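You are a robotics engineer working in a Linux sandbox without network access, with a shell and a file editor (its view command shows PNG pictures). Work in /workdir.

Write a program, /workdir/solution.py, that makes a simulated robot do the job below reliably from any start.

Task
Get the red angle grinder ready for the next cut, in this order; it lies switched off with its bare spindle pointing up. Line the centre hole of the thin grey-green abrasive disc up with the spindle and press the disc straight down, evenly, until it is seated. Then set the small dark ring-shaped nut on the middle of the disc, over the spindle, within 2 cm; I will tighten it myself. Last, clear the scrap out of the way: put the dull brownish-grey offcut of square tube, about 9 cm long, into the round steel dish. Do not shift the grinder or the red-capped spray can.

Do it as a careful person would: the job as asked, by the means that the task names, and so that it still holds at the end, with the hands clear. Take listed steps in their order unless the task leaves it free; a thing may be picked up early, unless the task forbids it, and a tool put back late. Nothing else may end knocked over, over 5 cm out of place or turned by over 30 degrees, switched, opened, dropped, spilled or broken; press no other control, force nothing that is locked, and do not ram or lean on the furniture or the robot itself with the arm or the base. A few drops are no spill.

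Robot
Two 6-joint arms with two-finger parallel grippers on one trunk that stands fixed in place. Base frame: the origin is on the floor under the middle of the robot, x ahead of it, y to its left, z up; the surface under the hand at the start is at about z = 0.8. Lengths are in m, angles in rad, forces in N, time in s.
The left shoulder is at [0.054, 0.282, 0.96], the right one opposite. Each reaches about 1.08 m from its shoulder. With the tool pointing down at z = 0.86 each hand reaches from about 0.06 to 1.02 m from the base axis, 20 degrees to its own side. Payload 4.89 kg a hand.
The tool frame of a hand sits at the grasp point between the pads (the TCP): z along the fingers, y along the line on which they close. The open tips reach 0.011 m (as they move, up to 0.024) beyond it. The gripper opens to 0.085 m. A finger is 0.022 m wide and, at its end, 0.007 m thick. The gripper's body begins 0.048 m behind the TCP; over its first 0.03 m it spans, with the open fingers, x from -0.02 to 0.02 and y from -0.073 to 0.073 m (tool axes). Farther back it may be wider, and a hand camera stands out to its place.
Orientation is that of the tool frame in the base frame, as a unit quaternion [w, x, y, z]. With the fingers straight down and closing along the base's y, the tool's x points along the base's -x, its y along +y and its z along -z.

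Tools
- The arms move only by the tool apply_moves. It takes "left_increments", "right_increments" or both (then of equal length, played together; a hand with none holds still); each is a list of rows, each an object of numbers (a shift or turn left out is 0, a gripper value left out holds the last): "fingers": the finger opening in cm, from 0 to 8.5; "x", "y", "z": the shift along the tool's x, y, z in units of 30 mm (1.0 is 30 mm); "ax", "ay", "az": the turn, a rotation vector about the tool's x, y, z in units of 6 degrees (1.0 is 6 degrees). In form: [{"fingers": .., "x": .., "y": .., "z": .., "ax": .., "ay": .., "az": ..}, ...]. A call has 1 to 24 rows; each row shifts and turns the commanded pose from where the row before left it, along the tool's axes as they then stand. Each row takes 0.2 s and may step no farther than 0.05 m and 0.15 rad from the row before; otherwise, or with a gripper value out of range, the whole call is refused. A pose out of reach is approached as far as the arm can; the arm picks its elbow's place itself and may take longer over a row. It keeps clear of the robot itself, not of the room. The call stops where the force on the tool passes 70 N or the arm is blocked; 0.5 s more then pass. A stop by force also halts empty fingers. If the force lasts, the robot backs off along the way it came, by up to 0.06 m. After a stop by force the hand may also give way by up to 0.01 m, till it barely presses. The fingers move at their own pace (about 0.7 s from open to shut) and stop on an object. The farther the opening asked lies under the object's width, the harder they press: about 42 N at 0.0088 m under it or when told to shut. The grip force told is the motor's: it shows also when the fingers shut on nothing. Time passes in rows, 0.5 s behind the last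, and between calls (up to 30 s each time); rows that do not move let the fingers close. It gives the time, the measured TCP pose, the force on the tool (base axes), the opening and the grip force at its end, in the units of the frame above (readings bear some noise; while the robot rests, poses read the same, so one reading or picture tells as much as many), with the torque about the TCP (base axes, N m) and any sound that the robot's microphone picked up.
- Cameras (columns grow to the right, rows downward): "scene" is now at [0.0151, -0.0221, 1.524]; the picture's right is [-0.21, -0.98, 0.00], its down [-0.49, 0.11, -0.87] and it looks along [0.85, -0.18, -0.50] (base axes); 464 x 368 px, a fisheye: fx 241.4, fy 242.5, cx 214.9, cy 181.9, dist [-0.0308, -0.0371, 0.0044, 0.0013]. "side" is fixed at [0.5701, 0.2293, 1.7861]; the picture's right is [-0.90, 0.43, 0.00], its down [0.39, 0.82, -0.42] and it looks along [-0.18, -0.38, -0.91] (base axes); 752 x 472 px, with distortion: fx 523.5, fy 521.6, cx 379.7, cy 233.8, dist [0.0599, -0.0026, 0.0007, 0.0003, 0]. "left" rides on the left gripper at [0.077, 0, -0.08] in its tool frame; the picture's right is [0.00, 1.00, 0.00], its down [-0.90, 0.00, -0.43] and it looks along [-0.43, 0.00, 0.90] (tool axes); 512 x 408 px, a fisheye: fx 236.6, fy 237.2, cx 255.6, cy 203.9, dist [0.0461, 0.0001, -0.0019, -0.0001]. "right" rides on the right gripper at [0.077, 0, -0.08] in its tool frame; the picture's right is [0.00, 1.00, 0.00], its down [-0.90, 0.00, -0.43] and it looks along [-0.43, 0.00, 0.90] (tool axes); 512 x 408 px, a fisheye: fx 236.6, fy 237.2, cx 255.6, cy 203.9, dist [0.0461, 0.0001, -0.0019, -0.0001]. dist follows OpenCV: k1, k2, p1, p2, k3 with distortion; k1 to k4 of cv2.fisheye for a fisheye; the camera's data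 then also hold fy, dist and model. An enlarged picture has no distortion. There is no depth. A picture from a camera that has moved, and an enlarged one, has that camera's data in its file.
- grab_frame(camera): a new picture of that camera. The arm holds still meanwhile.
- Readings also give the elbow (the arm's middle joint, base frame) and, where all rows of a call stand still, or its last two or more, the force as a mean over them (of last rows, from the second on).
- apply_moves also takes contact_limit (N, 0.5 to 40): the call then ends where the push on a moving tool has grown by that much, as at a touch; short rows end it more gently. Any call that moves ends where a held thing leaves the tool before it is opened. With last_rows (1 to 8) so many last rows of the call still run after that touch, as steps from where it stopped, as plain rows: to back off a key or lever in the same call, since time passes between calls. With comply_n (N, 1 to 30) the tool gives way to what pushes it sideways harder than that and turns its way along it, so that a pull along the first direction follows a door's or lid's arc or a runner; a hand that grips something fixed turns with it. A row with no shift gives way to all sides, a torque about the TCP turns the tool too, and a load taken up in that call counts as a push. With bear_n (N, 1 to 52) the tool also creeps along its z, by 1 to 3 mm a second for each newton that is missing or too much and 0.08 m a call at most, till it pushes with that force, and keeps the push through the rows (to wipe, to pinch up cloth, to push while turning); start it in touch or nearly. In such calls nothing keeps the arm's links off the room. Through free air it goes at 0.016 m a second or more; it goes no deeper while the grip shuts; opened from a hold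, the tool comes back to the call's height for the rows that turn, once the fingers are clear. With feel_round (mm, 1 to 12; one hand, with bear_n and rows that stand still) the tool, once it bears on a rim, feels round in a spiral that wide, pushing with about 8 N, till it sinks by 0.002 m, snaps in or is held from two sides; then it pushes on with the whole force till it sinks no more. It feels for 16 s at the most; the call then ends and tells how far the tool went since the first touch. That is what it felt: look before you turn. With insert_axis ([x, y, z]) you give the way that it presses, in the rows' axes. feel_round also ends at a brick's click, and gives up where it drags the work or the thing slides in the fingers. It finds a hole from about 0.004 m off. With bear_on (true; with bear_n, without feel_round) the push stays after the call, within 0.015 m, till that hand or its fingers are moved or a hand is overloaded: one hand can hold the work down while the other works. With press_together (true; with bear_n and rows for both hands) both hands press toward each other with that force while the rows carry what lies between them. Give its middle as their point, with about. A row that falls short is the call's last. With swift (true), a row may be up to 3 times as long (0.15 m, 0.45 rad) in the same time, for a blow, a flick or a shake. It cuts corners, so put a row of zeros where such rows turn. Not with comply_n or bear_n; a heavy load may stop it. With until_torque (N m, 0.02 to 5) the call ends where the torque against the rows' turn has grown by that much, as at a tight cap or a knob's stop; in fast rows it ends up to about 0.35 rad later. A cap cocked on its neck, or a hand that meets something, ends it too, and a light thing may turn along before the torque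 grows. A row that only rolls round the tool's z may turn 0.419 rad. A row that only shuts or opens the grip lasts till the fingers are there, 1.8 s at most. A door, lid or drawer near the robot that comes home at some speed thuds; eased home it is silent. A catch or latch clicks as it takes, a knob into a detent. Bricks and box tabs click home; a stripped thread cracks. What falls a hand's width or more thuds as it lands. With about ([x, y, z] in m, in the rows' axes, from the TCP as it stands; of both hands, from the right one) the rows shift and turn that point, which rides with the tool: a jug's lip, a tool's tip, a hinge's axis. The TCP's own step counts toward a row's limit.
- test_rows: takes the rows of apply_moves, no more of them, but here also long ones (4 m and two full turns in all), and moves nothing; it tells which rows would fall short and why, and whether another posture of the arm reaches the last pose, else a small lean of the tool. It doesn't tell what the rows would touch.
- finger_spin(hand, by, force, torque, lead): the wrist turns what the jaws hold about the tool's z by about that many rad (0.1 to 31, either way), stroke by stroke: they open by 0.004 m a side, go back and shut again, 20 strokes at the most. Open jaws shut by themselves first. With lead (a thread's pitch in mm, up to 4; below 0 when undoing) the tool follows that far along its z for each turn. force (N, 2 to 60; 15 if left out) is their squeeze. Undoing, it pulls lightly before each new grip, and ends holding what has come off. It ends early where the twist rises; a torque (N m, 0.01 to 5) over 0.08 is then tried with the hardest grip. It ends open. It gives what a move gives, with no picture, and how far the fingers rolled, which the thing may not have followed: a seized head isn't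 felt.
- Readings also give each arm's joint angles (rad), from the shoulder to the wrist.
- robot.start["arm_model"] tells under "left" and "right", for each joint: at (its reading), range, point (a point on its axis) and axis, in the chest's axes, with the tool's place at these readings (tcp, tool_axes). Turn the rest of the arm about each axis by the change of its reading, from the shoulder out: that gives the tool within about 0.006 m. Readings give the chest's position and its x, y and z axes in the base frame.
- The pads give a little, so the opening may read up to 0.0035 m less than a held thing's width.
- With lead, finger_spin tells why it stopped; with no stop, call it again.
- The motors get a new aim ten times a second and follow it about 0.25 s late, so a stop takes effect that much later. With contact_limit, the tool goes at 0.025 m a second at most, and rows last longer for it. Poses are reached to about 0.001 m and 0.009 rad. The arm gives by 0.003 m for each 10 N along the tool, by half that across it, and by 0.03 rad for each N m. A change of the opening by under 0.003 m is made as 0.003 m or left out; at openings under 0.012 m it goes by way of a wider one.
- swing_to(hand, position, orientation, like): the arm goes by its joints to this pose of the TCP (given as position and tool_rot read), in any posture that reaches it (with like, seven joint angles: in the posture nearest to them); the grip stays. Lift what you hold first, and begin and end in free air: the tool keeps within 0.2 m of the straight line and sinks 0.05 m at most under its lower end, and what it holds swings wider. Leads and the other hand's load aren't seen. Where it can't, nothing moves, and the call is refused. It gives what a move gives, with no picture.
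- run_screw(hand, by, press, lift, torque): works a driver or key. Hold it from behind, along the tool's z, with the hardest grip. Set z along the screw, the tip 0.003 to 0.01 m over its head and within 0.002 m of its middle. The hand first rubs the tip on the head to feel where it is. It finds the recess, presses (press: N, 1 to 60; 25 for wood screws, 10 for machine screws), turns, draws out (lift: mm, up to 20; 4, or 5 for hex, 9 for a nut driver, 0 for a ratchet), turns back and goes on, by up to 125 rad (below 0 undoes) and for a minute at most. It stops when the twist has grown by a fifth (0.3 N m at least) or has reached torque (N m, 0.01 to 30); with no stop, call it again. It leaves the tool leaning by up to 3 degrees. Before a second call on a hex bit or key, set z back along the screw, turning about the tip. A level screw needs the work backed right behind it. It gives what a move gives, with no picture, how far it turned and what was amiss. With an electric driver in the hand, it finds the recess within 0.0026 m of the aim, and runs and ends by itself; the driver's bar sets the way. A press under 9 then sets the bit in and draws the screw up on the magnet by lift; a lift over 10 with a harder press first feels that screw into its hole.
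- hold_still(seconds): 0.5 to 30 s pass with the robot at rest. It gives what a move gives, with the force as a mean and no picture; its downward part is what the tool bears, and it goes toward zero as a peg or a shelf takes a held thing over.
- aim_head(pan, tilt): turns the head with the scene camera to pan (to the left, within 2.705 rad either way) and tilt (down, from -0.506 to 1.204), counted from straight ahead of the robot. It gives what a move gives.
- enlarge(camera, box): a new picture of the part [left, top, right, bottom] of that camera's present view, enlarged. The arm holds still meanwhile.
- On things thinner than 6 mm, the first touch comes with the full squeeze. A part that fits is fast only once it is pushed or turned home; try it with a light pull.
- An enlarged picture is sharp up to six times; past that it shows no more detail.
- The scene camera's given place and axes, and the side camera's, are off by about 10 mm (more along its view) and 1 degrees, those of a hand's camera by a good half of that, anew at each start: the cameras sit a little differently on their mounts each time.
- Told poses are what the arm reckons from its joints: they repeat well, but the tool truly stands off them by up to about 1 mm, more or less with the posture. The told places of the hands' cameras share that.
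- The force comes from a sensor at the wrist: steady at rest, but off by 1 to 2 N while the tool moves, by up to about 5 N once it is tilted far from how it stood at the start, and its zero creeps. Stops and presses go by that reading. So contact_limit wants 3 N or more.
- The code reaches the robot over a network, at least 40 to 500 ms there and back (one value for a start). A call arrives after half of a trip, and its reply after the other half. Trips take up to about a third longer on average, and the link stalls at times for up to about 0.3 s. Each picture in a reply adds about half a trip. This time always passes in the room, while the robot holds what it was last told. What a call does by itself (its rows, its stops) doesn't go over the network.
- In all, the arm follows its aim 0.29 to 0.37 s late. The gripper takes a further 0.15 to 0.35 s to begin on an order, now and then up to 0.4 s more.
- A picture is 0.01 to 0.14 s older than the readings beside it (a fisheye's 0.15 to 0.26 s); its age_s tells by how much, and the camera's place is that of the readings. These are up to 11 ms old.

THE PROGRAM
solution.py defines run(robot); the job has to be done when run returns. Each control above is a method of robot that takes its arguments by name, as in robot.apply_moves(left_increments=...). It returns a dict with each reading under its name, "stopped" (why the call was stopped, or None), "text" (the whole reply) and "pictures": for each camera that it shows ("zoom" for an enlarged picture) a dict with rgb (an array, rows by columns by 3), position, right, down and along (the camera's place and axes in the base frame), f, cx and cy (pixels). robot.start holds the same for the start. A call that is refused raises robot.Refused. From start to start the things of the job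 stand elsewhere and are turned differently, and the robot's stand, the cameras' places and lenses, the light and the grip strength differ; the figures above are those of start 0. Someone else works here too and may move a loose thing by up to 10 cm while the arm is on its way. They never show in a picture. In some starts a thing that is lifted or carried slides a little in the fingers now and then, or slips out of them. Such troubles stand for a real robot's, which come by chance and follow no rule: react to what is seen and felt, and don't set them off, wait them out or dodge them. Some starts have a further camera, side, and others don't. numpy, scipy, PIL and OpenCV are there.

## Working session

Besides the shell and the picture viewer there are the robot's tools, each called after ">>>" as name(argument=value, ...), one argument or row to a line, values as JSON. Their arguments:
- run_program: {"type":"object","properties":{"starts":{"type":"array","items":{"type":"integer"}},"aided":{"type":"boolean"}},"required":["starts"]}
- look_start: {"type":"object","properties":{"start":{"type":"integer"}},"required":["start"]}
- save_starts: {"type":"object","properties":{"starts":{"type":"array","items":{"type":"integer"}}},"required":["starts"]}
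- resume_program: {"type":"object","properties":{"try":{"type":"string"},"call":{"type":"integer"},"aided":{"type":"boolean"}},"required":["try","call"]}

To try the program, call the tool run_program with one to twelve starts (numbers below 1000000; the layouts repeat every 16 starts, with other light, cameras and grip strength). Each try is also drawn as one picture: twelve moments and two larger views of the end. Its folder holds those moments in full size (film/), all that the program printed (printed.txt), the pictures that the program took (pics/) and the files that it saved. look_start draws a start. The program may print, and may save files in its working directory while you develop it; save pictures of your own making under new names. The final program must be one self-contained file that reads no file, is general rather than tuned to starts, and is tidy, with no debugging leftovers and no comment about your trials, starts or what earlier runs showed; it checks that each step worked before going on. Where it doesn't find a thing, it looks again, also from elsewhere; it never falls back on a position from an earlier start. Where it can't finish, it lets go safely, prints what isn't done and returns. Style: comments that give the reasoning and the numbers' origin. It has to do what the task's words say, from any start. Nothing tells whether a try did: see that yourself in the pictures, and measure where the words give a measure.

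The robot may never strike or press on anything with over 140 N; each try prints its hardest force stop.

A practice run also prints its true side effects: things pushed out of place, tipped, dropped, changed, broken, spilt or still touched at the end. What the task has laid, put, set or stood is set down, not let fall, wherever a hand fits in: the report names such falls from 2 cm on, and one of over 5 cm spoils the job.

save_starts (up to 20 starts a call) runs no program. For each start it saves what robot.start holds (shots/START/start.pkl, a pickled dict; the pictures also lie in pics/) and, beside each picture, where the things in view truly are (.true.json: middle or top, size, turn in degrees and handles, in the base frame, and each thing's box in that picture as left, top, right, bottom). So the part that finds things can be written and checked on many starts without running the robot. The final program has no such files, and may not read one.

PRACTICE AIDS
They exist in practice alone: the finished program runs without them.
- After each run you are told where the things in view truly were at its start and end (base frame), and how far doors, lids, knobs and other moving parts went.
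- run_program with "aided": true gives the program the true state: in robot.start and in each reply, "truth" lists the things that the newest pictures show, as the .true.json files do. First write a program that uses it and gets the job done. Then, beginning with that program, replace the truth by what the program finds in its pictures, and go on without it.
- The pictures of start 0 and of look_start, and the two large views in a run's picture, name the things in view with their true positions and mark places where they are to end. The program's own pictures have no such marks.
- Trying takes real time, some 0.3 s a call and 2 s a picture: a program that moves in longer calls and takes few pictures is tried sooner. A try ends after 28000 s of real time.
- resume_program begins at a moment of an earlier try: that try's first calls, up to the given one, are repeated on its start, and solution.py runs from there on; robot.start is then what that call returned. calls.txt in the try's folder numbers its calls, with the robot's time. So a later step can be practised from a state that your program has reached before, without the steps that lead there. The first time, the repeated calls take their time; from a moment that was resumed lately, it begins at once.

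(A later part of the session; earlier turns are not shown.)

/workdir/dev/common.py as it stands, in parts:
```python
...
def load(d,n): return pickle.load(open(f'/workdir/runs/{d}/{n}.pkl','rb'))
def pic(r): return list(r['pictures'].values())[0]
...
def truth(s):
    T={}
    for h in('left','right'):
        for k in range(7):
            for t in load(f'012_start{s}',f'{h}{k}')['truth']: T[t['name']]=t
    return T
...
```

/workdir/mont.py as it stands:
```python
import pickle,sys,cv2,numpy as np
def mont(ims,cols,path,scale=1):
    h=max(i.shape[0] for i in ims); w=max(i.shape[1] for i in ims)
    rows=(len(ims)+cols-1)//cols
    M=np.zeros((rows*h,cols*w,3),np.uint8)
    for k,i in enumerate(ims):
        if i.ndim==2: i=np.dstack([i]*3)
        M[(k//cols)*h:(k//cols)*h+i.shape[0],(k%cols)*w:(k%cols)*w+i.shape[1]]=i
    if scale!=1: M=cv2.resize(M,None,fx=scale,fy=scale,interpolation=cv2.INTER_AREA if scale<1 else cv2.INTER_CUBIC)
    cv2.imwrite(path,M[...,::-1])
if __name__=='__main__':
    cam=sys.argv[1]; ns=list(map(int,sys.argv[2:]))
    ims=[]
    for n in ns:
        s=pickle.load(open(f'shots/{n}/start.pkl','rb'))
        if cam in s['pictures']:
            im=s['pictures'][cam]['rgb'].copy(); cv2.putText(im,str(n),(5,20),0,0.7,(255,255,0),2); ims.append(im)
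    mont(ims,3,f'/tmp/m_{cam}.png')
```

```bash
cd /workdir; ls; ls src dev runs; cat src/a_geom.py
```

```text
dev
mont.py
pics
runs
shots
solution.py
src
start0
summ.py
dev:
base.py
common.py
e10.py
e11.py
e2.py
e3.py
e4.py
e5.py
e6.py
e7.py
e8.py
e9.py
kin.py
mounts012.pkl
t_cache.py
t_cal.py
t_det.py
t_map.py
view.py

runs:
002_start0
003_start0
004_start0
005_start0
006_start0
007_start0
008_start0
009_start0
010_start0
011_start0
012_start0
012_start1
012_start2
012_start3
012_start4
012_start5
012_start6
012_start7
013_start1

src:
a_geom.py
b_vision.py
import cv2
import numpy as np
from scipy.optimize import least_squares
from scipy.spatial.transform import Rotation

UP = np.array([0.0, 0.0, 1.0])
DOWN = np.diag([-1.0, 1.0, -1.0])   # fingers down, closing along the base's y


def turn(vector):
    return Rotation.from_rotvec(vector).as_matrix()


def flat(angle):
    return np.array([np.cos(angle), np.sin(angle), 0.0])


def at_height(point, z):
    return np.array([point[0], point[1], z])


class View:
    """A picture with its camera. `mount` (shift and turn in the camera's own
    axes) is what has to be added to the told place to get the true one."""

    def __init__(self, picture, mount=None):
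        self.picture = picture
        self.rgb = np.asarray(picture["rgb"], np.float32)
        self.focal = np.array([picture["f"], picture.get("fy", picture["f"])])
        self.middle = np.array([picture["cx"], picture["cy"]])
        self.dist = picture["dist"] if picture.get("model") == "fisheye" else None
        axes = np.array([picture["right"], picture["down"], picture["along"]]).T
        self.told = np.array(picture["position"]), Rotation.from_matrix(axes).as_matrix()
        self.remount(np.zeros(6) if mount is None else mount)

    def remount(self, mount):
        place, axes = self.told
        self.place = place + axes @ mount[:3]
        self.axes = axes @ turn(mount[3:])

    def pixels(self, points):
        local = (np.asarray(points) - self.place) @ self.axes
        if self.dist is None:
            scale = 1 / np.maximum(local[..., 2], 1e-6)
        else:
            radius = np.maximum(np.hypot(local[..., 0], local[..., 1]), 1e-9)
            angle = np.arctan2(radius, local[..., 2])
            scale = angle * np.polyval([*self.dist[3::-1], 1.0], angle ** 2) / radius
        return local[..., :2] * scale[..., None] * self.focal + self.middle

    def sample(self, points):
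        """The colours at a 2-d array of points, and which of them are in view."""
        uv = self.pixels(points).astype(np.float32)
        rows, columns = self.rgb.shape[:2]
        seen = (uv >= 0).all(-1) & (uv[..., 0] <= columns - 1) & (uv[..., 1] <= rows - 1)
        if self.dist is not None:
            # A whole picture has a dark rim from 1.05 rad outward, and the open
            # fingers fill its lower part but for a strip between them.
            across, down = np.moveaxis((uv - self.middle) / self.focal, -1, 0)
            seen &= (np.hypot(across, down) < 1.05) & ((down < 0.1) | (np.abs(across) < 0.2) & (down < 0.5))
        colours = cv2.remap(self.rgb, uv[..., 0], uv[..., 1], cv2.INTER_CUBIC,
                            borderMode=cv2.BORDER_REPLICATE)
        return colours, seen


class Grid:
    """A level square of points; rows run along the base's x, columns along y."""

    def __init__(self, centre, half, step):
        self.step = step
        count = int(round(half / step))
        self.corner = np.asarray(centre, float) - [count * step, count * step, 0]
        self.points = self.at(*np.mgrid[:2 * count + 1, :2 * count + 1])

    def at(self, row, column):
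        row, column = np.asarray(row, float), np.asarray(column, float)
        return self.corner + self.step * np.stack([row, column, 0 * row], -1)
```

```bash
cd /workdir; cat src/b_vision.py; cat dev/t_cal.py; cat dev/common.py
```

```text
def rings(*radii):
    """An outline of circles about one centre: points and their normals, as complex numbers."""
    normals = np.exp(2j * np.pi * np.arange(72) / 72)
    return np.concatenate([r * normals for r in radii]), np.tile(normals, len(radii))


def rectangle(length, width):
    along, across = np.linspace(-0.45, 0.45, 36) * length, np.linspace(-0.35, 0.35, 12) * width
    points = np.r_[along + 0.5j * width, 0.5 * length + 1j * across]
    normals = np.r_[np.full(36, 1j), np.ones(12)]
    return np.r_[points, -points], np.r_[normals, -normals]


def in_plane(z):
    return np.stack([z.real, z.imag, 0 * z.real], -1)


def tones(colours):
    """Brightness, warmth (red over blue) and greenness, as logarithms, so that
    exposure and colour cast only add a constant."""
    red, green, blue = np.moveaxis(np.log(np.maximum(colours, 0) + 8), -1, 0)
    return np.stack([(red + green + blue) / 3, red - blue, green - (red + blue) / 2], -1)


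# Shadows change the brightness alone, so a change of hue says more about an outline.
EDGE_WEIGHTS = np.array([1.0, 1.5, 1.5], np.float32)


def edge_field(views, grid):
    """Per grid point, the direction of the edge there (as a doubled angle, so
    that dark-to-light equals light-to-dark) times its clearness from 0 to 1.
    It is a mean over the views: only edges at the grid's height coincide."""
    total, count = 0, 0
    for view in views:
        colours, seen = view.sample(grid.points)
        if seen.sum() < 100:
            continue
        smooth = cv2.GaussianBlur(tones(colours) * EDGE_WEIGHTS, (0, 0), 1.0)
        rows, columns = np.gradient(smooth, axis=(0, 1))
        energy = (rows ** 2 + columns ** 2).sum(-1)
        field = ((rows + 1j * columns) ** 2).sum(-1) / (energy + 6 * np.median(energy[seen]) + 1e-7)
        total, count = total + field * seen, count + seen
    return total / np.maximum(count, 1) + np.zeros(grid.points.shape[:2])


def search(views, outline, centre, half, step, heights, angles=(0.0,)):
    """The places (score, position, angle) where a level outline fits best, best first."""
    points, normals = outline
    reach = int(np.abs(points).max() / step) + 2
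    best = None
    for z in heights:
        grid = Grid(at_height(centre, z), half + reach * step, step)
        field = edge_field(views, grid)
        for angle in angles:
            cells = np.round(points * np.exp(1j * angle) / step) + reach * (1 + 1j)
            kernel = np.zeros((2 * reach + 1,) * 2, complex)
            np.add.at(kernel, (cells.real.astype(int), cells.imag.astype(int)),
                      (normals * np.exp(1j * angle)) ** 2 / len(points))
            score = sum(cv2.filter2D(np.float32(part(field)), -1, np.float32(part(kernel)))
                        for part in (np.real, np.imag))[reach:-reach, reach:-reach]
            now = np.stack([score, 0 * score + z, 0 * score + angle])
            best = now if best is None else np.where(score > best[0], now, best)
    peaks = np.argwhere(best[0] >= cv2.dilate(best[0], np.ones((reach | 1,) * 2)))
    peaks = sorted(peaks, key=lambda cell: -best[0][tuple(cell)])[:8]
    return [(best[0, r, c], at_height(grid.at(r + reach, c + reach), best[1, r, c]), best[2, r, c])
            for r, c in peaks]


def fit(views, outline, position, angle=0.0, span=0.004, loose=0.0):
    """Fits a level outline to the edges within `span` of it. `loose` is how far
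    its height may be off. Gives position, angle and the share of it that was seen."""
    points, normals = outline
    start = np.r_[position, angle]
    pose, prior = start.copy(), np.array([1.0, 1.0, loose + 1e-6, 0.3])

    def placed(pose):
        spin = np.exp(1j * pose[3])
        return pose[:3] + in_plane(points * spin), in_plane(normals * spin)

    for reach in (span, span / 2, span / 3):
        where, out = placed(pose)
        offsets = np.linspace(-1.3, 1.3, 41) * reach
        edges = []
        for view in views:
            # Three neighbouring lines across the edge, to even out the grain.
            colours, seen = zip(*(view.sample(where[:, None] + offsets[:, None] * out[:, None]
                                              + side * reach * np.cross(UP, out)[:, None])
                                  for side in (-0.2, 0, 0.2)))
            smooth = cv2.GaussianBlur(tones(np.mean(colours, 0)) * EDGE_WEIGHTS, (13, 1), 2.0)
            slope = np.linalg.norm(np.gradient(smooth, axis=1), axis=-1)
            peak = (slope * np.exp(-0.5 * (offsets / reach) ** 2))[:, 2:-2].argmax(1) + 2
            index = np.arange(len(peak))
            for _ in range(2):
                peak += (slope[index, peak + 1] > slope[index, peak]) & (peak < 38)
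                peak -= (slope[index, peak - 1] > slope[index, peak]) & (peak > 2)
            before, top, after = (slope[index, peak + k] for k in (-1, 0, 1))
            good = seen[1].all(1) & (top >= before) & (top > after)
            shift = offsets[peak] + (offsets[1] - offsets[0]) * 0.5 * (before - after) / (before - 2 * top + after - 1e-9)
            edges += [(i, view.place, where[i] + shift[i] * out[i] - view.place) for i in index[good]]
        if len(edges) < 12:
            return pose[:3], pose[3], 0.0
        index, places, rays = map(np.array, zip(*edges))

        def misses(pose):
            where, out = placed(pose)
            hits = places + rays * ((pose[2] - places[:, 2]) / rays[:, 2])[:, None]
            return ((hits - where[index]) * out[index]).sum(1)

        pose = least_squares(lambda p: np.r_[misses(p) / (0.15 * reach), 0.5 * (p - start) / prior],
                             pose, loss="cauchy", x_scale=[0.001, 0.001, 0.001, 0.02]).x
    return pose[:3], pose[3], (np.abs(misses(pose)) < span / 8).sum() / (len(points) * len(views))
import sys,pickle,time
sys.path.insert(0,'/workdir/src'); sys.path.insert(0,'/workdir')
from a_geom import *
from mont import mont
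def load(d,n):
    r=pickle.load(open(f'/workdir/runs/{d}/{n}.pkl','rb')); return r
def pic(r): return list(r['pictures'].values())[0]
def texture(view,grid):
    col,seen=view.sample(grid.points)
    uv=view.pixels(grid.points)
    seen&=(uv[...,1]<view.middle[1]+0.1*view.focal[1])&(np.linalg.norm((uv-view.middle)/view.focal,axis=-1)<1.05)
    g=np.log(col.mean(-1).clip(0)+10)
    g=cv2.GaussianBlur(g,(0,0),1.0)-cv2.GaussianBlur(g,(0,0),6)
    g=g/np.sqrt(cv2.GaussianBlur(g*g,(0,0),8)+0.01**2)
    return np.clip(128+45*g,0,255).astype(np.uint8),cv2.erode(seen.astype(np.uint8),np.ones((21,21),np.uint8))
def tracks(views,centre):
    grid=Grid(centre,0.33,0.0015)
    tex=[texture(v,grid) for v in views]
    out=[]
    n=len(views)
    for ref in range(n):
        g,m=tex[ref]
        p=cv2.goodFeaturesToTrack(g,150,0.05,14,mask=m,blockSize=9)
        P=np.full((len(p),n,3),np.nan)
        for k,(g2,m2) in enumerate(tex):
            q,ok,_=cv2.calcOpticalFlowPyrLK(g,g2,p,None,winSize=(21,21),maxLevel=2)
            b,ok2,_=cv2.calcOpticalFlowPyrLK(g2,g,q,None,winSize=(21,21),maxLevel=2)
            q=q[:,0]; ij=np.clip(np.round(q).astype(int),0,len(g)-1)
            good=(ok[:,0]&ok2[:,0]&m2[ij[:,1],ij[:,0]]).astype(bool)&(np.linalg.norm(b-p,axis=-1)[:,0]<0.5)
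            for i in np.nonzero(good)[0]:
                a=cv2.getRectSubPix(g,(21,21),tuple(map(float,p[i,0])));c=cv2.getRectSubPix(g2,(21,21),tuple(map(float,q[i])))
                good[i]=cv2.matchTemplate(a,c,cv2.TM_CCOEFF_NORMED)[0,0]>0.6
            P[good,k]=grid.at(q[good,1],q[good,0])
        out.append(P[np.isfinite(P[...,0]).sum(1)>=3])
    return np.concatenate(out),tex
def calibrate(views,centre,mount=np.zeros(6)):
    for it in range(2):
        P,tex=tracks(views,centre)
        has=np.isfinite(P[...,0])
        rays=np.stack([(np.nan_to_num(P[:,k])-v.place)@v.axes for k,v in enumerate(views)],1)
        rays/=np.linalg.norm(rays,axis=-1,keepdims=True)
        def tri(m):
            for v in views: v.remount(m)
            D=np.stack([rays[:,k]@v.axes.T for k,v in enumerate(views)],1); C=np.array([v.place for v in views])
            A=(np.eye(3)-D[...,None]*D[...,None,:])*has[...,None,None]
            X=np.linalg.solve(A.sum(1),np.einsum('nkij,kj->ni',A,C)[...,None])[...,0]
            d=X[:,None]-C
            return X,np.cross(d/np.linalg.norm(d,axis=-1,keepdims=True),D)*has[...,None]
        def res(m):
            return np.r_[np.linalg.norm(tri(m)[1].reshape(len(P),-1),axis=1)/np.sqrt(2*has.sum(1)-3)/0.001,m[:3]/0.02,m[3:]/0.03]
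        w=np.ones(len(P))
        for s in (0.008,0.004,0.002,0.001,0.001):
            r=least_squares(lambda m:np.r_[(tri(m)[1]*w[:,None,None])[has].ravel()/0.001,m[:3]/0.006,m[3:]/0.01],mount,x_scale=0.001,max_nfev=3)
            mount=r.x
            X,e=tri(mount); e=np.linalg.norm(e.reshape(len(P),-1),axis=1)/np.sqrt(2*has.sum(1)-3)
            w=1/(1+(e/s)**2)
        z=X[w>0.5,2]
        near=np.abs(z[:,None]-z)<0.002
        z0=np.median(z[near[near.sum(1).argmax()]])
        centre=at_height(centre,z0)
    return mount,z0,len(P),np.median(e),(w>0.5).sum(),tex
if __name__=='__main__':
  for s in range(8):
    for h,sg in (('left',1),('right',-1)):
        t=time.time()
        views=[View(pic(load(f'012_start{s}',f'{h}{k}'))) for k in range(7)]
        m,z0,n,e,k,tex=calibrate(views,np.array([0.5,sg*0.19,0.8]))
        print(s,h,np.round(m*1000,1),'z %.4f'%z0,n,k,'e %.5f'%e,'%.1fs'%(time.time()-t))
        if s==4 and h=='left': mont([g*m for g,m in tex],4,'/tmp/v.png')
import sys,pickle,time,glob,json,warnings
sys.path.insert(0,'/workdir')
from mont import mont
exec(''.join(open(f).read() for f in sorted(glob.glob('/workdir/src/[ab]_*.py'))))
def load(d,n): return pickle.load(open(f'/workdir/runs/{d}/{n}.pkl','rb'))
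def pic(r): return list(r['pictures'].values())[0]
M=pickle.load(open('/workdir/dev/mounts012.pkl','rb'))
def views_of(s,ks=range(7),hands=('left','right')): return [View(pic(load(f'012_start{s}',f'{h}{k}')),M[s,h][0]) for h in hands for k in ks]
def truth(s):
    T={}
    for h in('left','right'):
        for k in range(7):
            for t in load(f'012_start{s}',f'{h}{k}')['truth']: T[t['name']]=t
    return T
np.set_printoptions(precision=4,suppress=True,linewidth=200)
```

```bash
cd /workdir; cat dev/base.py; cat dev/e9.py; cat dev/t_det.py; cat dev/view.py
```

```text
import numpy as np, pickle, cv2
from scipy.spatial.transform import Rotation as Rot
from scipy.optimize import least_squares
DOWN=np.array([[-1.,0,0],[0,1,0],[0,0,-1]])
def qmat(q): return Rot.from_quat([q[1],q[2],q[3],q[0]]).as_matrix()
def quat(R):
    x,y,z,w=Rot.from_matrix(R).as_quat(); return [float(w),float(x),float(y),float(z)]
def rot(v): return Rot.from_rotvec(v).as_matrix()
def Rz(a): return rot([0,0,a])
def level(h,up=1):
    z=np.array([np.cos(h),np.sin(h),0]); y=np.array([0,0,1.0*up]); return np.stack([np.cross(y,z),y,z],1)
def fk(m,chest,q):
    R=np.eye(3); t=np.zeros(3); pts=[]
    for at,p,a,qi in zip(m['at'],m['point'],m['axis'],q):
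        p=np.array(p); a=np.array(a)
        pts.append(R@p+t+chest)
        if not a.any(): continue
        Q=rot(a/np.linalg.norm(a)*(qi-at))
        t=t+R@(p-Q@p); R=R@Q
    A=np.array(m['tool_axes']).T
    U,_,V=np.linalg.svd(A)
    return R@np.array(m['tcp'])+t+chest,R@(U@V),pts
def ik(m,chest,p,R,q0):
    idx=[0,1,3,4,5,6]
    def f(x):
        q=np.zeros(7); q[idx]=x
        pp,RR,_=fk(m,chest,q)
        return np.r_[pp-p,0.3*Rot.from_matrix(RR@R.T).as_rotvec()]
    s=least_squares(f,np.array(q0)[idx]); q=np.zeros(7); q[idx]=s.x
    return q,np.linalg.norm(s.fun)
class B:
    def __init__(s,robot): s.r=robot; s.last=robot.start; s.n=0
    def pose(s,h): return np.array(s.last[h+'_position']),qmat(s.last[h+'_tool_rot'])
    def rows(s,h,p,R,step=0.04,ang=0.14,fingers=None):
        p0,R0=s.pose(h)
        rv=Rot.from_matrix(R0.T@R).as_rotvec()
        n=int(max(1,np.ceil(np.linalg.norm(p-p0)/step),np.ceil(np.linalg.norm(rv)/ang)))
        out=[];Rc=R0
        for i in range(n):
            d=Rc.T@(p-p0)/n/0.03; a=rv/n/np.radians(6)
            r=dict(x=d[0],y=d[1],z=d[2],ax=a[0],ay=a[1],az=a[2])
            if fingers is not None: r['fingers']=fingers
            out.append({k:float(v) for k,v in r.items()}); Rc=Rc@Rot.from_rotvec(rv/n).as_matrix()
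        return out
    def show(s,h,tag=''):
        L=s.last
        print(tag,h,L[h+'_position'],L[h+'_tool_rot'],'F',L[h+'_contact_force'],'T',L[h+'_torque'],'op',L[h+'_opening'],L[h+'_grasp_force'],'q',L[h+'_joint angles'],L['stopped'],L['t'],[l for l in L['text'].split('\n') if not l.startswith(('left','right','chest','head','t:'))])
    def go(s,h,p,R,step=0.04,ang=0.14,**k):
        rows=s.rows(h,np.array(p,float),R,step,ang,fingers=k.pop('fingers',None))
        for i in range(0,len(rows),24):
            s.last=s.r.apply_moves(**{h+'_increments':rows[i:i+24]},**k)
            if s.last['stopped']: break
        s.show(h,'go %s'%np.round(p,4))
    def raw(s,h,rows,**k):
        s.last=s.r.apply_moves(**{h+'_increments':rows},**k); s.show(h,'raw %s'%rows[:1])
    def save(s,r,name):
        r=dict(r); r['state']={k:v for k,v in s.last.items() if k!='pictures'}
        pickle.dump(r,open(name+'.pkl','wb'))
    def truth(s,r=None):
        r=r or s.r.start
        return {t['name']:t for t in r['truth']}
    def zoom(s,cam,P,half,name):
        r=s.r.grab_frame(camera=cam); s.save(r,name+'_f'); pic=r['pictures'][cam]
        u=project(pic,np.array([P]))[0]; H,W=pic['rgb'].shape[:2]
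        u=np.clip(u,half,[W-half,H-half])
        z=s.r.enlarge(camera=cam,box=[int(u[0]-half),int(u[1]-half),int(u[0]+half),int(u[1]+half)]); s.save(z,name)
        return z
def project(pic,P):
    A=np.stack([pic['right'],pic['down'],pic['along']]); c=(np.asarray(P,float)-pic['position'])@A.T
    fx=pic['f']; fy=pic.get('fy',fx); m=pic.get('model')
    if m=='fisheye':
        r=np.hypot(c[...,0],c[...,1]); th=np.arctan2(r,c[...,2]); k=pic['dist']
        s=th*(1+k[0]*th**2+k[1]*th**4+k[2]*th**6+k[3]*th**8)/np.maximum(r,1e-12)
        x,y=c[...,0]*s,c[...,1]*s
    else:
        x,y=c[...,0]/c[...,2],c[...,1]/c[...,2]
        if m=='radial':
            k=pic['dist']; r2=x*x+y*y; s=1+k[0]*r2+k[1]*r2**2+k[4]*r2**3
            x,y=x*s+2*k[2]*x*y+k[3]*(r2+2*x*x),y*s+k[2]*(r2+2*y*y)+2*k[3]*x*y
    return np.stack([fx*x+pic['cx'],fy*y+pic['cy']],-1)
def tr(b,r,names=('grinder spindle','knurled flange nut','spare abrasive disc')):
    T=b.truth(r)
    for n in names:
        if n in T: print('   TRUE',n[:8],{k:v for k,v in T[n].items() if k in('centre','tilt','yaw','foot_top_z','axis','now')})
def run(robot):
    b=B(robot); sp=np.array([0.492,0.1755,0.875])
    b.last=robot.hold_still(seconds=0.5)
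    b.raw('left',[{'fingers':4.4}])
    b.go('left',[0.492,0.175,0.93],DOWN)
    R0=Rz(np.radians(140))@DOWN
    b.go('left',[0.492,0.175,0.93],R0)
    R=level(np.radians(85),-1)
    c=np.array([0.492,0.175,0.892])
    b.go('right',c-0.11*R[:,2],R,fingers=0)
    b.go('right',c-0.09*R[:,2],R)
    b.go('right',c-0.066*R[:,2],R,step=0.005)
    z=b.zoom('right',sp+[0,0,0.015],45,'a');tr(b,z)
    for k in range(6):
        p,_=b.pose('right')
        b.go('right',p-[0,0,0.002],R,step=0.001)
        z=b.zoom('right',sp+[0,0,0.015],45,'b%d'%k);tr(b,z)
        if b.last['right_contact_force'][2]>2.5: break
    ax=np.array(b.truth(z)['knurled flange nut']['centre'])
    b.go('left',[ax[0],ax[1],0.925],R0)
    b.go('left',[ax[0],ax[1],0.914],R0,step=0.004)
    for i in range(9):
        b.raw('left',[{'fingers':2.8}])
        b.raw('left',[{'az':3.5,'z':1.5*21/360/30}]*14,until_torque=0.06)
        b.show('right')
        b.raw('left',[{'fingers':4.0}])
        p,_=b.pose('left')
        n=int(round((2.69-b.last['left_joint angles'][6])/np.radians(21)))
        b.raw('left',[{'az':-3.5}]*max(n,1))
        z=b.zoom('right',sp+[0,0,0.015],45,'c%d'%i);tr(b,z)
        if b.last['left_position'][2]<0.9035: break
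from common import *
for s in (0,4,5,7):
    V=views_of(s,(0,3,4,5,6)); T=truth(s); C=np.array([0.52,0,0.8])
    for name,sh,step,hs,ang,tn in [('nut',rings(0.0157,0.0052),0.0015,[0.8075],[0],'knurled flange nut'),('dish',rings(0.074),0.002,[0.842],[0],'steel parts dish'),
        ('offcut',rectangle(0.07,0.021),0.0015,[0.82],np.radians(np.arange(0,180,6)),'dull tube offcut'),('disc',rings(0.051),0.003,np.arange(0.8,1.05,0.008),[0],'spare abrasive disc'),
        ('spindle',rings(0.005),0.0015,np.arange(0.87,0.905,0.006),[0],'grinder spindle')]:
        t=time.time()
        c=search(V,sh,C if name!='spindle' else np.array(T[tn]['centre'])+[0.01,0.01,0],0.36 if name!='spindle' else 0.05,step,hs,ang)
        p,a,q=fit(V,sh,c[0][1],c[0][2],0.004,0.01)
        print(s,name,np.round([x[0] for x in c[:3]],2),c[0][1],'fit err',np.round(1000*(p-T[tn]['centre']),1),round(np.degrees(a),1),round(q,2),'2nd',c[1][1],'%.1fs'%(time.time()-t))
import sys,pickle
sys.path.insert(0,'/workdir')
from mont import mont
d=sys.argv[1]; cols=int(sys.argv[2])
ims=[list(pickle.load(open(f'{d}/{n}.pkl','rb'))['pictures'].values())[0]['rgb'] for n in sys.argv[3:]]
mont(ims,cols,'/tmp/v.png')
```

View /workdir/start0/pics/000_side.png

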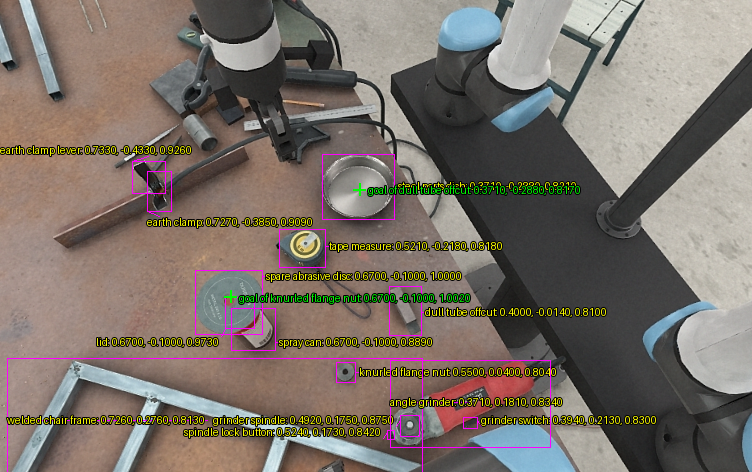

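```bash
cd /workdir; cat dev/e10.py; cat mont.py; cd dev; python3 view.py ../runs/012_start0 4 left0 left3 left5 left6 right0 right3 right5 right6; python3 - <<'E'
from common import *
T=truth(0)
for k,v in T.items(): print(k,{a:b for a,b in v.items() if a not in('name','box','boxes')})
r=load('012_start0','left0'); print({k:v for k,v in pic(r).items() if k!='rgb'})
E
```

```text
def run(robot):
    b=B(robot)
    views=[(0,1.22,0,0,0),(0,1.10,75,0,0),(0,1.10,-75,0,0),(0,1.10,0,20,0),(0,1.10,0,0,20),(0,1.10,0,0,-20),(-0.08,1.10,0,0,0)]
    for k,(dx,z,yaw,pitch,roll) in enumerate(views):
        R=rot([np.radians(roll),0,0])@rot([0,np.radians(pitch),0])@Rz(np.radians(yaw))@DOWN
        rows={h:b.rows(h,np.array([0.52+dx,s*0.19,z]),R) for h,s in (('left',1),('right',-1))}
        n=max(map(len,rows.values()))+2
        b.last=robot.apply_moves(**{h+'_increments':r+[{}]*(n-len(r)) for h,r in rows.items()})
        for h in rows:
            b.show(h)
            b.save(robot.grab_frame(camera=h),'%s%d'%(h,k))
            if k in(0,1,2): b.save(robot.enlarge(camera=h,box=[106,0,406,300]),'%s%dz'%(h,k))
import pickle,sys,cv2,numpy as np
def mont(ims,cols,path,scale=1):
    h=max(i.shape[0] for i in ims); w=max(i.shape[1] for i in ims)
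    rows=(len(ims)+cols-1)//cols
    M=np.zeros((rows*h,cols*w,3),np.uint8)
    for k,i in enumerate(ims):
        if i.ndim==2: i=np.dstack([i]*3)
        M[(k//cols)*h:(k//cols)*h+i.shape[0],(k%cols)*w:(k%cols)*w+i.shape[1]]=i
    if scale!=1: M=cv2.resize(M,None,fx=scale,fy=scale,interpolation=cv2.INTER_AREA if scale<1 else cv2.INTER_CUBIC)
    cv2.imwrite(path,M[...,::-1])
if __name__=='__main__':
    cam=sys.argv[1]; ns=list(map(int,sys.argv[2:]))
    ims=[]
    for n in ns:
        s=pickle.load(open(f'shots/{n}/start.pkl','rb'))
        if cam in s['pictures']:
            im=s['pictures'][cam]['rgb'].copy(); cv2.putText(im,str(n),(5,20),0,0.7,(255,255,0),2); ims.append(im)
    mont(ims,3,f'/tmp/m_{cam}.png')
grinder spindle {'centre': [0.492, 0.175, 0.875], 'moves': 'turns', 'axis': [0.0, 0.02, 1.0], 'pivot': [0.492, 0.175, 0.876], 'now': -0.0, 'shut_open': [0.0, 360.0]}
knurled flange nut {'centre': [0.55, 0.04, 0.804], 'size': [0.032, 0.032, 0.008], 'yaw': 90.0, 'tilt': 0, 'foot_top_z': [0.8, 0.807]}
spare abrasive disc {'centre': [0.67, -0.1, 1.0], 'size': [0.102, 0.102, 0.002], 'yaw': 90.0, 'tilt': 0, 'foot_top_z': [0.999, 1.001]}
dull tube offcut {'centre': [0.4, -0.014, 0.81], 'size': [0.092, 0.022, 0.02], 'yaw': 90.0, 'tilt': 0, 'foot_top_z': [0.8, 0.82]}
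steel parts dish {'centre': [0.371, -0.288, 0.821], 'size': [0.15, 0.146, 0.042], 'yaw': -87.0, 'tilt': 0, 'foot_top_z': [0.8, 0.842]}
lid {'centre': [0.67, -0.1, 0.973], 'size': [0.066, 0.066, 0.051], 'yaw': 90.0, 'tilt': 0, 'foot_top_z': [0.947, 0.999]}
spindle lock button {'centre': [0.524, 0.173, 0.842], 'moves': 'slides', 'axis': [-1.0, 0.05, 0.0], 'now': -0.0, 'shut_open': [0.0, 0.004]}
spray can {'centre': [0.67, -0.1, 0.889], 'size': [0.066, 0.066, 0.179], 'yaw': 90.0, 'tilt': 0, 'foot_top_z': [0.8, 0.979]}
tape measure {'centre': [0.521, -0.218, 0.818], 'size': [0.081, 0.071, 0.036], 'yaw': 113.0, 'tilt': 0, 'foot_top_z': [0.8, 0.836]}
angle grinder {'centre': [0.371, 0.181, 0.834], 'size': [0.301, 0.066, 0.069], 'yaw': -3.0, 'tilt': 1, 'foot_top_z': [0.799, 0.87]}
grinder switch {'centre': [0.394, 0.213, 0.83], 'handles': [[0.394, 0.216, 0.83]], 'moves': 'slides', 'axis': [1.0, -0.05, 0.0], 'now': 0.0, 'shut_open': [0.0, 0.013]}
earth clamp {'centre': [0.727, -0.385, 0.909], 'size': [0.135, 0.022, 0.15], 'yaw': 96.0, 'tilt': 0, 'foot_top_z': [0.834, 0.985]}
marked wedge {'centre': [0.665, 0.319, 0.838], 'size': [0.047, 0.025, 0.024], 'yaw': 152.0, 'tilt': 0, 'foot_top_z': [0.826, 0.85]}
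wrist strap {'centre': [0.494, -0.106, 0.803], 'corners': [[0.458, -0.049, 0.802], [0.515, -0.178, 0.806], [0.522, -0.177, 0.806], [0.473, -0.036, 0.802]], 'top_z': 0.806}
earth clamp lever {'centre': [0.733, -0.433, 0.926], 'handles': [[0.731, -0.415, 0.971]], 'moves': 'turns', 'axis': [-0.99, -0.11, 0.0], 'pivot': [0.731, -0.417, 0.909], 'now': -0.3, 'shut_open': [-4.0, 36.0]}
tape lock {'centre': [0.529, -0.253, 0.818], 'handles': [[0.53, -0.254, 0.818]], 'moves': 'slides', 'axis': [1.0, 0.0, 0.0], 'now': 0.0, 'shut_open': [0.0, 0.012]}
tape hook {'centre': [0.568, -0.244, 0.818], 'handles': [[0.57, -0.243, 0.818]], 'moves': 'slides', 'axis': [0.39, -0.92, 0.0], 'now': -0.0, 'shut_open': [0.0, 1.0]}
welded chair frame {'centre': [0.726, 0.276, 0.813], 'size': [0.99, 0.366, 0.027], 'yaw': 138.0, 'tilt': 0, 'foot_top_z': [0.8, 0.827]}
{'position': array([0.4429, 0.1898, 1.3006]), 'right': array([0.0005, 1.    , 0.0006]), 'down': array([ 0.9018, -0.0006,  0.432 ]), 'along': array([ 0.432 ,  0.0003, -0.9018]), 'f': 236.6, 'cx': 255.6, 'cy': 203.9, 'fy': 237.2, 'dist': array([ 0.0461,  0.0001, -0.0019, -0.0001]), 'model': 'fisheye', 'age_s': 0.207}
```

View /tmp/v.png

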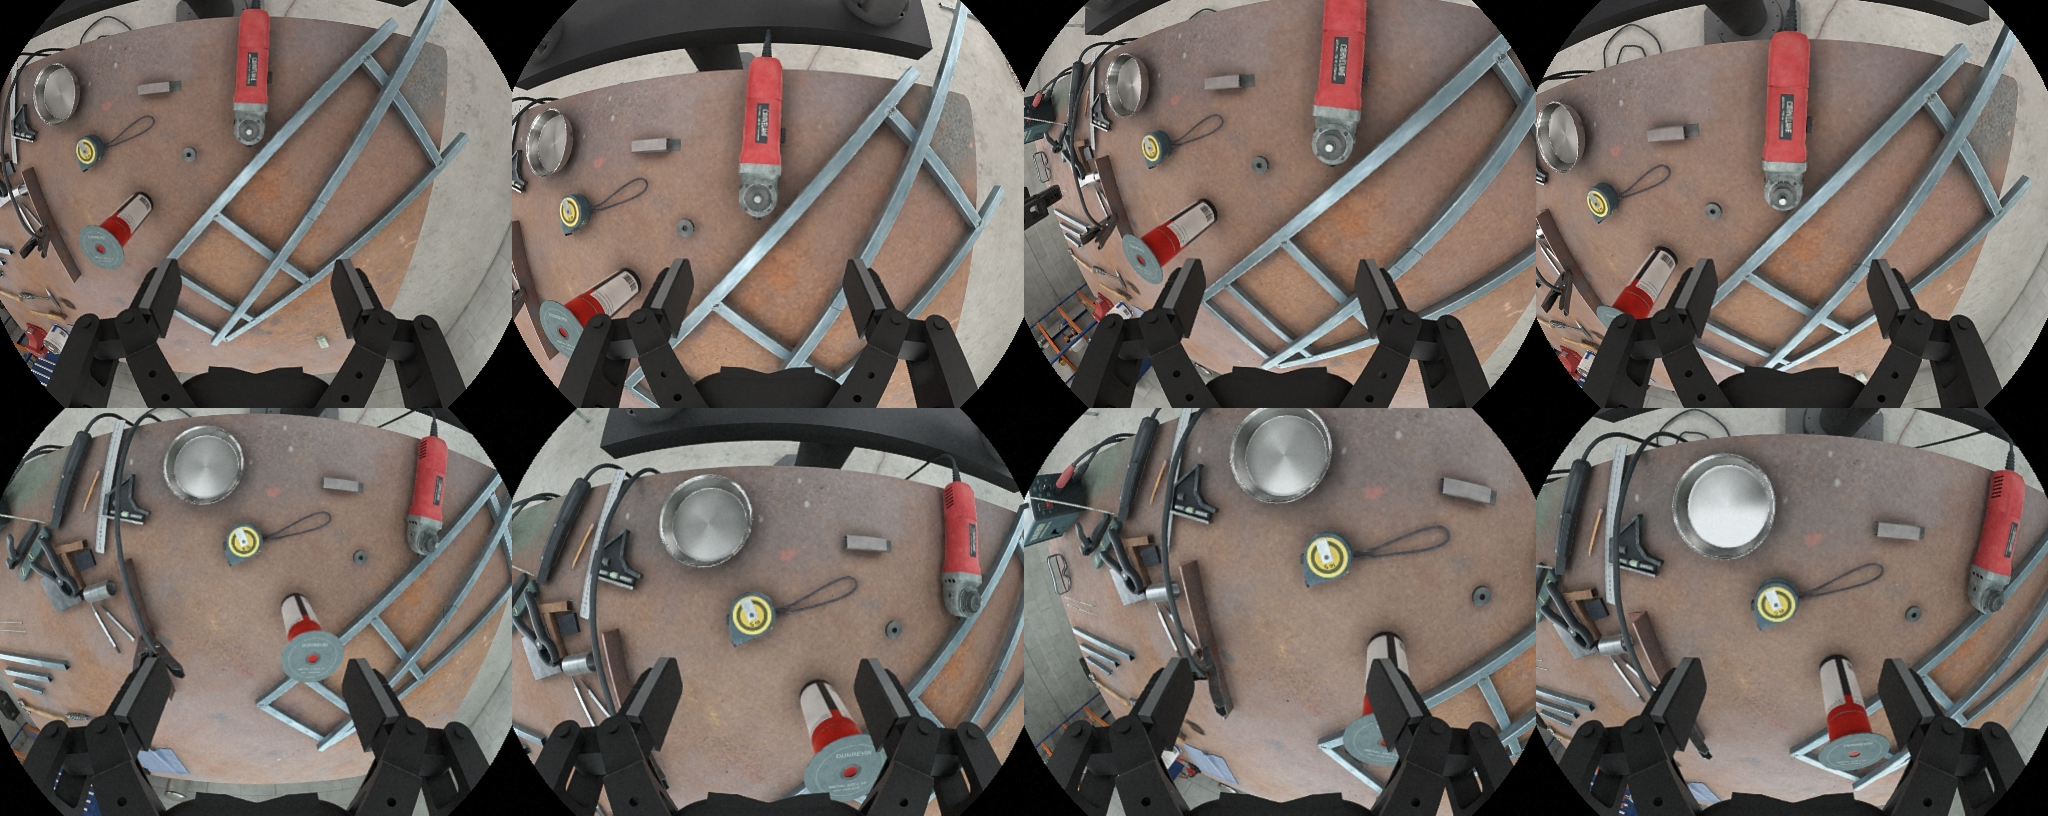

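```bash
cd /workdir; for d in runs/00[2-7]_start0 runs/011_start0; do echo $d $(cd $d; ls *.pkl | grep -v _f | tr '\n' ' '); done; ls runs/011_start0 runs/011_start0/film; cat dev/e5.py | head -40
```

```text
runs/002_start0 a.pkl b.pkl c.pkl d.pkl e.pkl f.pkl g.pkl h.pkl i.pkl j.pkl k.pkl
runs/003_start0 closed.pkl held.pkl lift.pkl over.pkl overs.pkl pre.pkl pre2.pkl scene.pkl side.pkl
runs/004_start0 after.pkl after_s.pkl back.pkl back_s.pkl down.pkl down_s.pkl open_s.pkl press10_s.pkl press20_s.pkl press32_s.pkl touch_s.pkl
runs/005_start0 n0.pkl n1.pkl n2.pkl n2s.pkl n3.pkl n3s.pkl n4.pkl n4s.pkl n5.pkl n5s.pkl
runs/006_start0 n0.pkl n1.pkl n2.pkl n2s.pkl n3.pkl n3s.pkl n4.pkl n4s.pkl n5.pkl n5s.pkl
runs/007_start0 n2.pkl n2s.pkl n3.pkl n3s.pkl n4.pkl n4s.pkl n5.pkl n5s.pkl
runs/011_start0 a.pkl b0.pkl b1.pkl c0.pkl c1.pkl c2.pkl c3.pkl c4.pkl c5.pkl c6.pkl c7.pkl c8.pkl
runs/011_start0:
a.pkl
a_f.pkl
b0.pkl
b0_f.pkl
b1.pkl
b1_f.pkl
c0.pkl
c0_f.pkl
c1.pkl
c1_f.pkl
c2.pkl
c2_f.pkl
c3.pkl
c3_f.pkl
c4.pkl
c4_f.pkl
c5.pkl
c5_f.pkl
c6.pkl
c6_f.pkl
c7.pkl
c7_f.pkl
c8.pkl
c8_f.pkl
calls.txt
film
film.png
pics
printed.txt
solution.py

runs/011_start0/film:
00_98s.png
01_103s.png
02_109s.png
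03_123s.png
04_135s.png
05_145s.png
06_157s.png
07_168s.png
08_180s.png
09_202s.png
10_213s.png
11_213s.png
def tr(b,r,names=('grinder spindle','knurled flange nut')):
    T=b.truth(r)
    for n in names:
        if n in T: print('   TRUE',{k:v for k,v in T[n].items() if k in('name','centre','tilt','yaw','foot_top_z','axis')})
def run(robot):
    b=B(robot); sp=np.array([0.492,0.1748,0.875])
    b.last=robot.hold_still(seconds=0.5)
    b.go('left',[0.4822,0.1752,0.9155],DOWN)
    z=b.zoom('left',sp+[0,0,0.02],45,'n2');tr(b,z)
    b.zoom('right',sp+[0,0,0.015],40,'n2s')
    b.raw('left',[{'z':0.001/0.03}]*17,contact_limit=3)
    z=b.zoom('left',sp+[0,0,0.02],45,'n3');tr(b,z)
    b.zoom('right',sp+[0,0,0.015],40,'n3s')
    if b.pose('left')[0][2]>0.906: b.raw('left',[{}]*3,bear_n=4,feel_round=2)
    z=b.zoom('left',sp+[0,0,0.02],45,'n4');tr(b,z)
    b.zoom('right',sp+[0,0,0.015],40,'n4s')
    b.raw('left',[{'fingers':4.4}])
    b.raw('left',[{'z':-0.3}]*4)
    z=b.zoom('left',sp+[0,0,0.0],45,'n5');tr(b,z)
    b.zoom('right',sp+[0,0,0.015],40,'n5s')
```

```bash
cd /workdir/dev; python3 - <<'E'
from common import *
L=[('003_start0','over'),('003_start0','held'),('004_start0','down'),('004_start0','after'),('005_start0','n0'),('005_start0','n1'),('007_start0','n2'),('007_start0','n5')]
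ims=[pic(load(*l))['rgb'] for l in L]
mont(ims,4,'/tmp/v.png',0.8)
E
```

```text
(no output)
```

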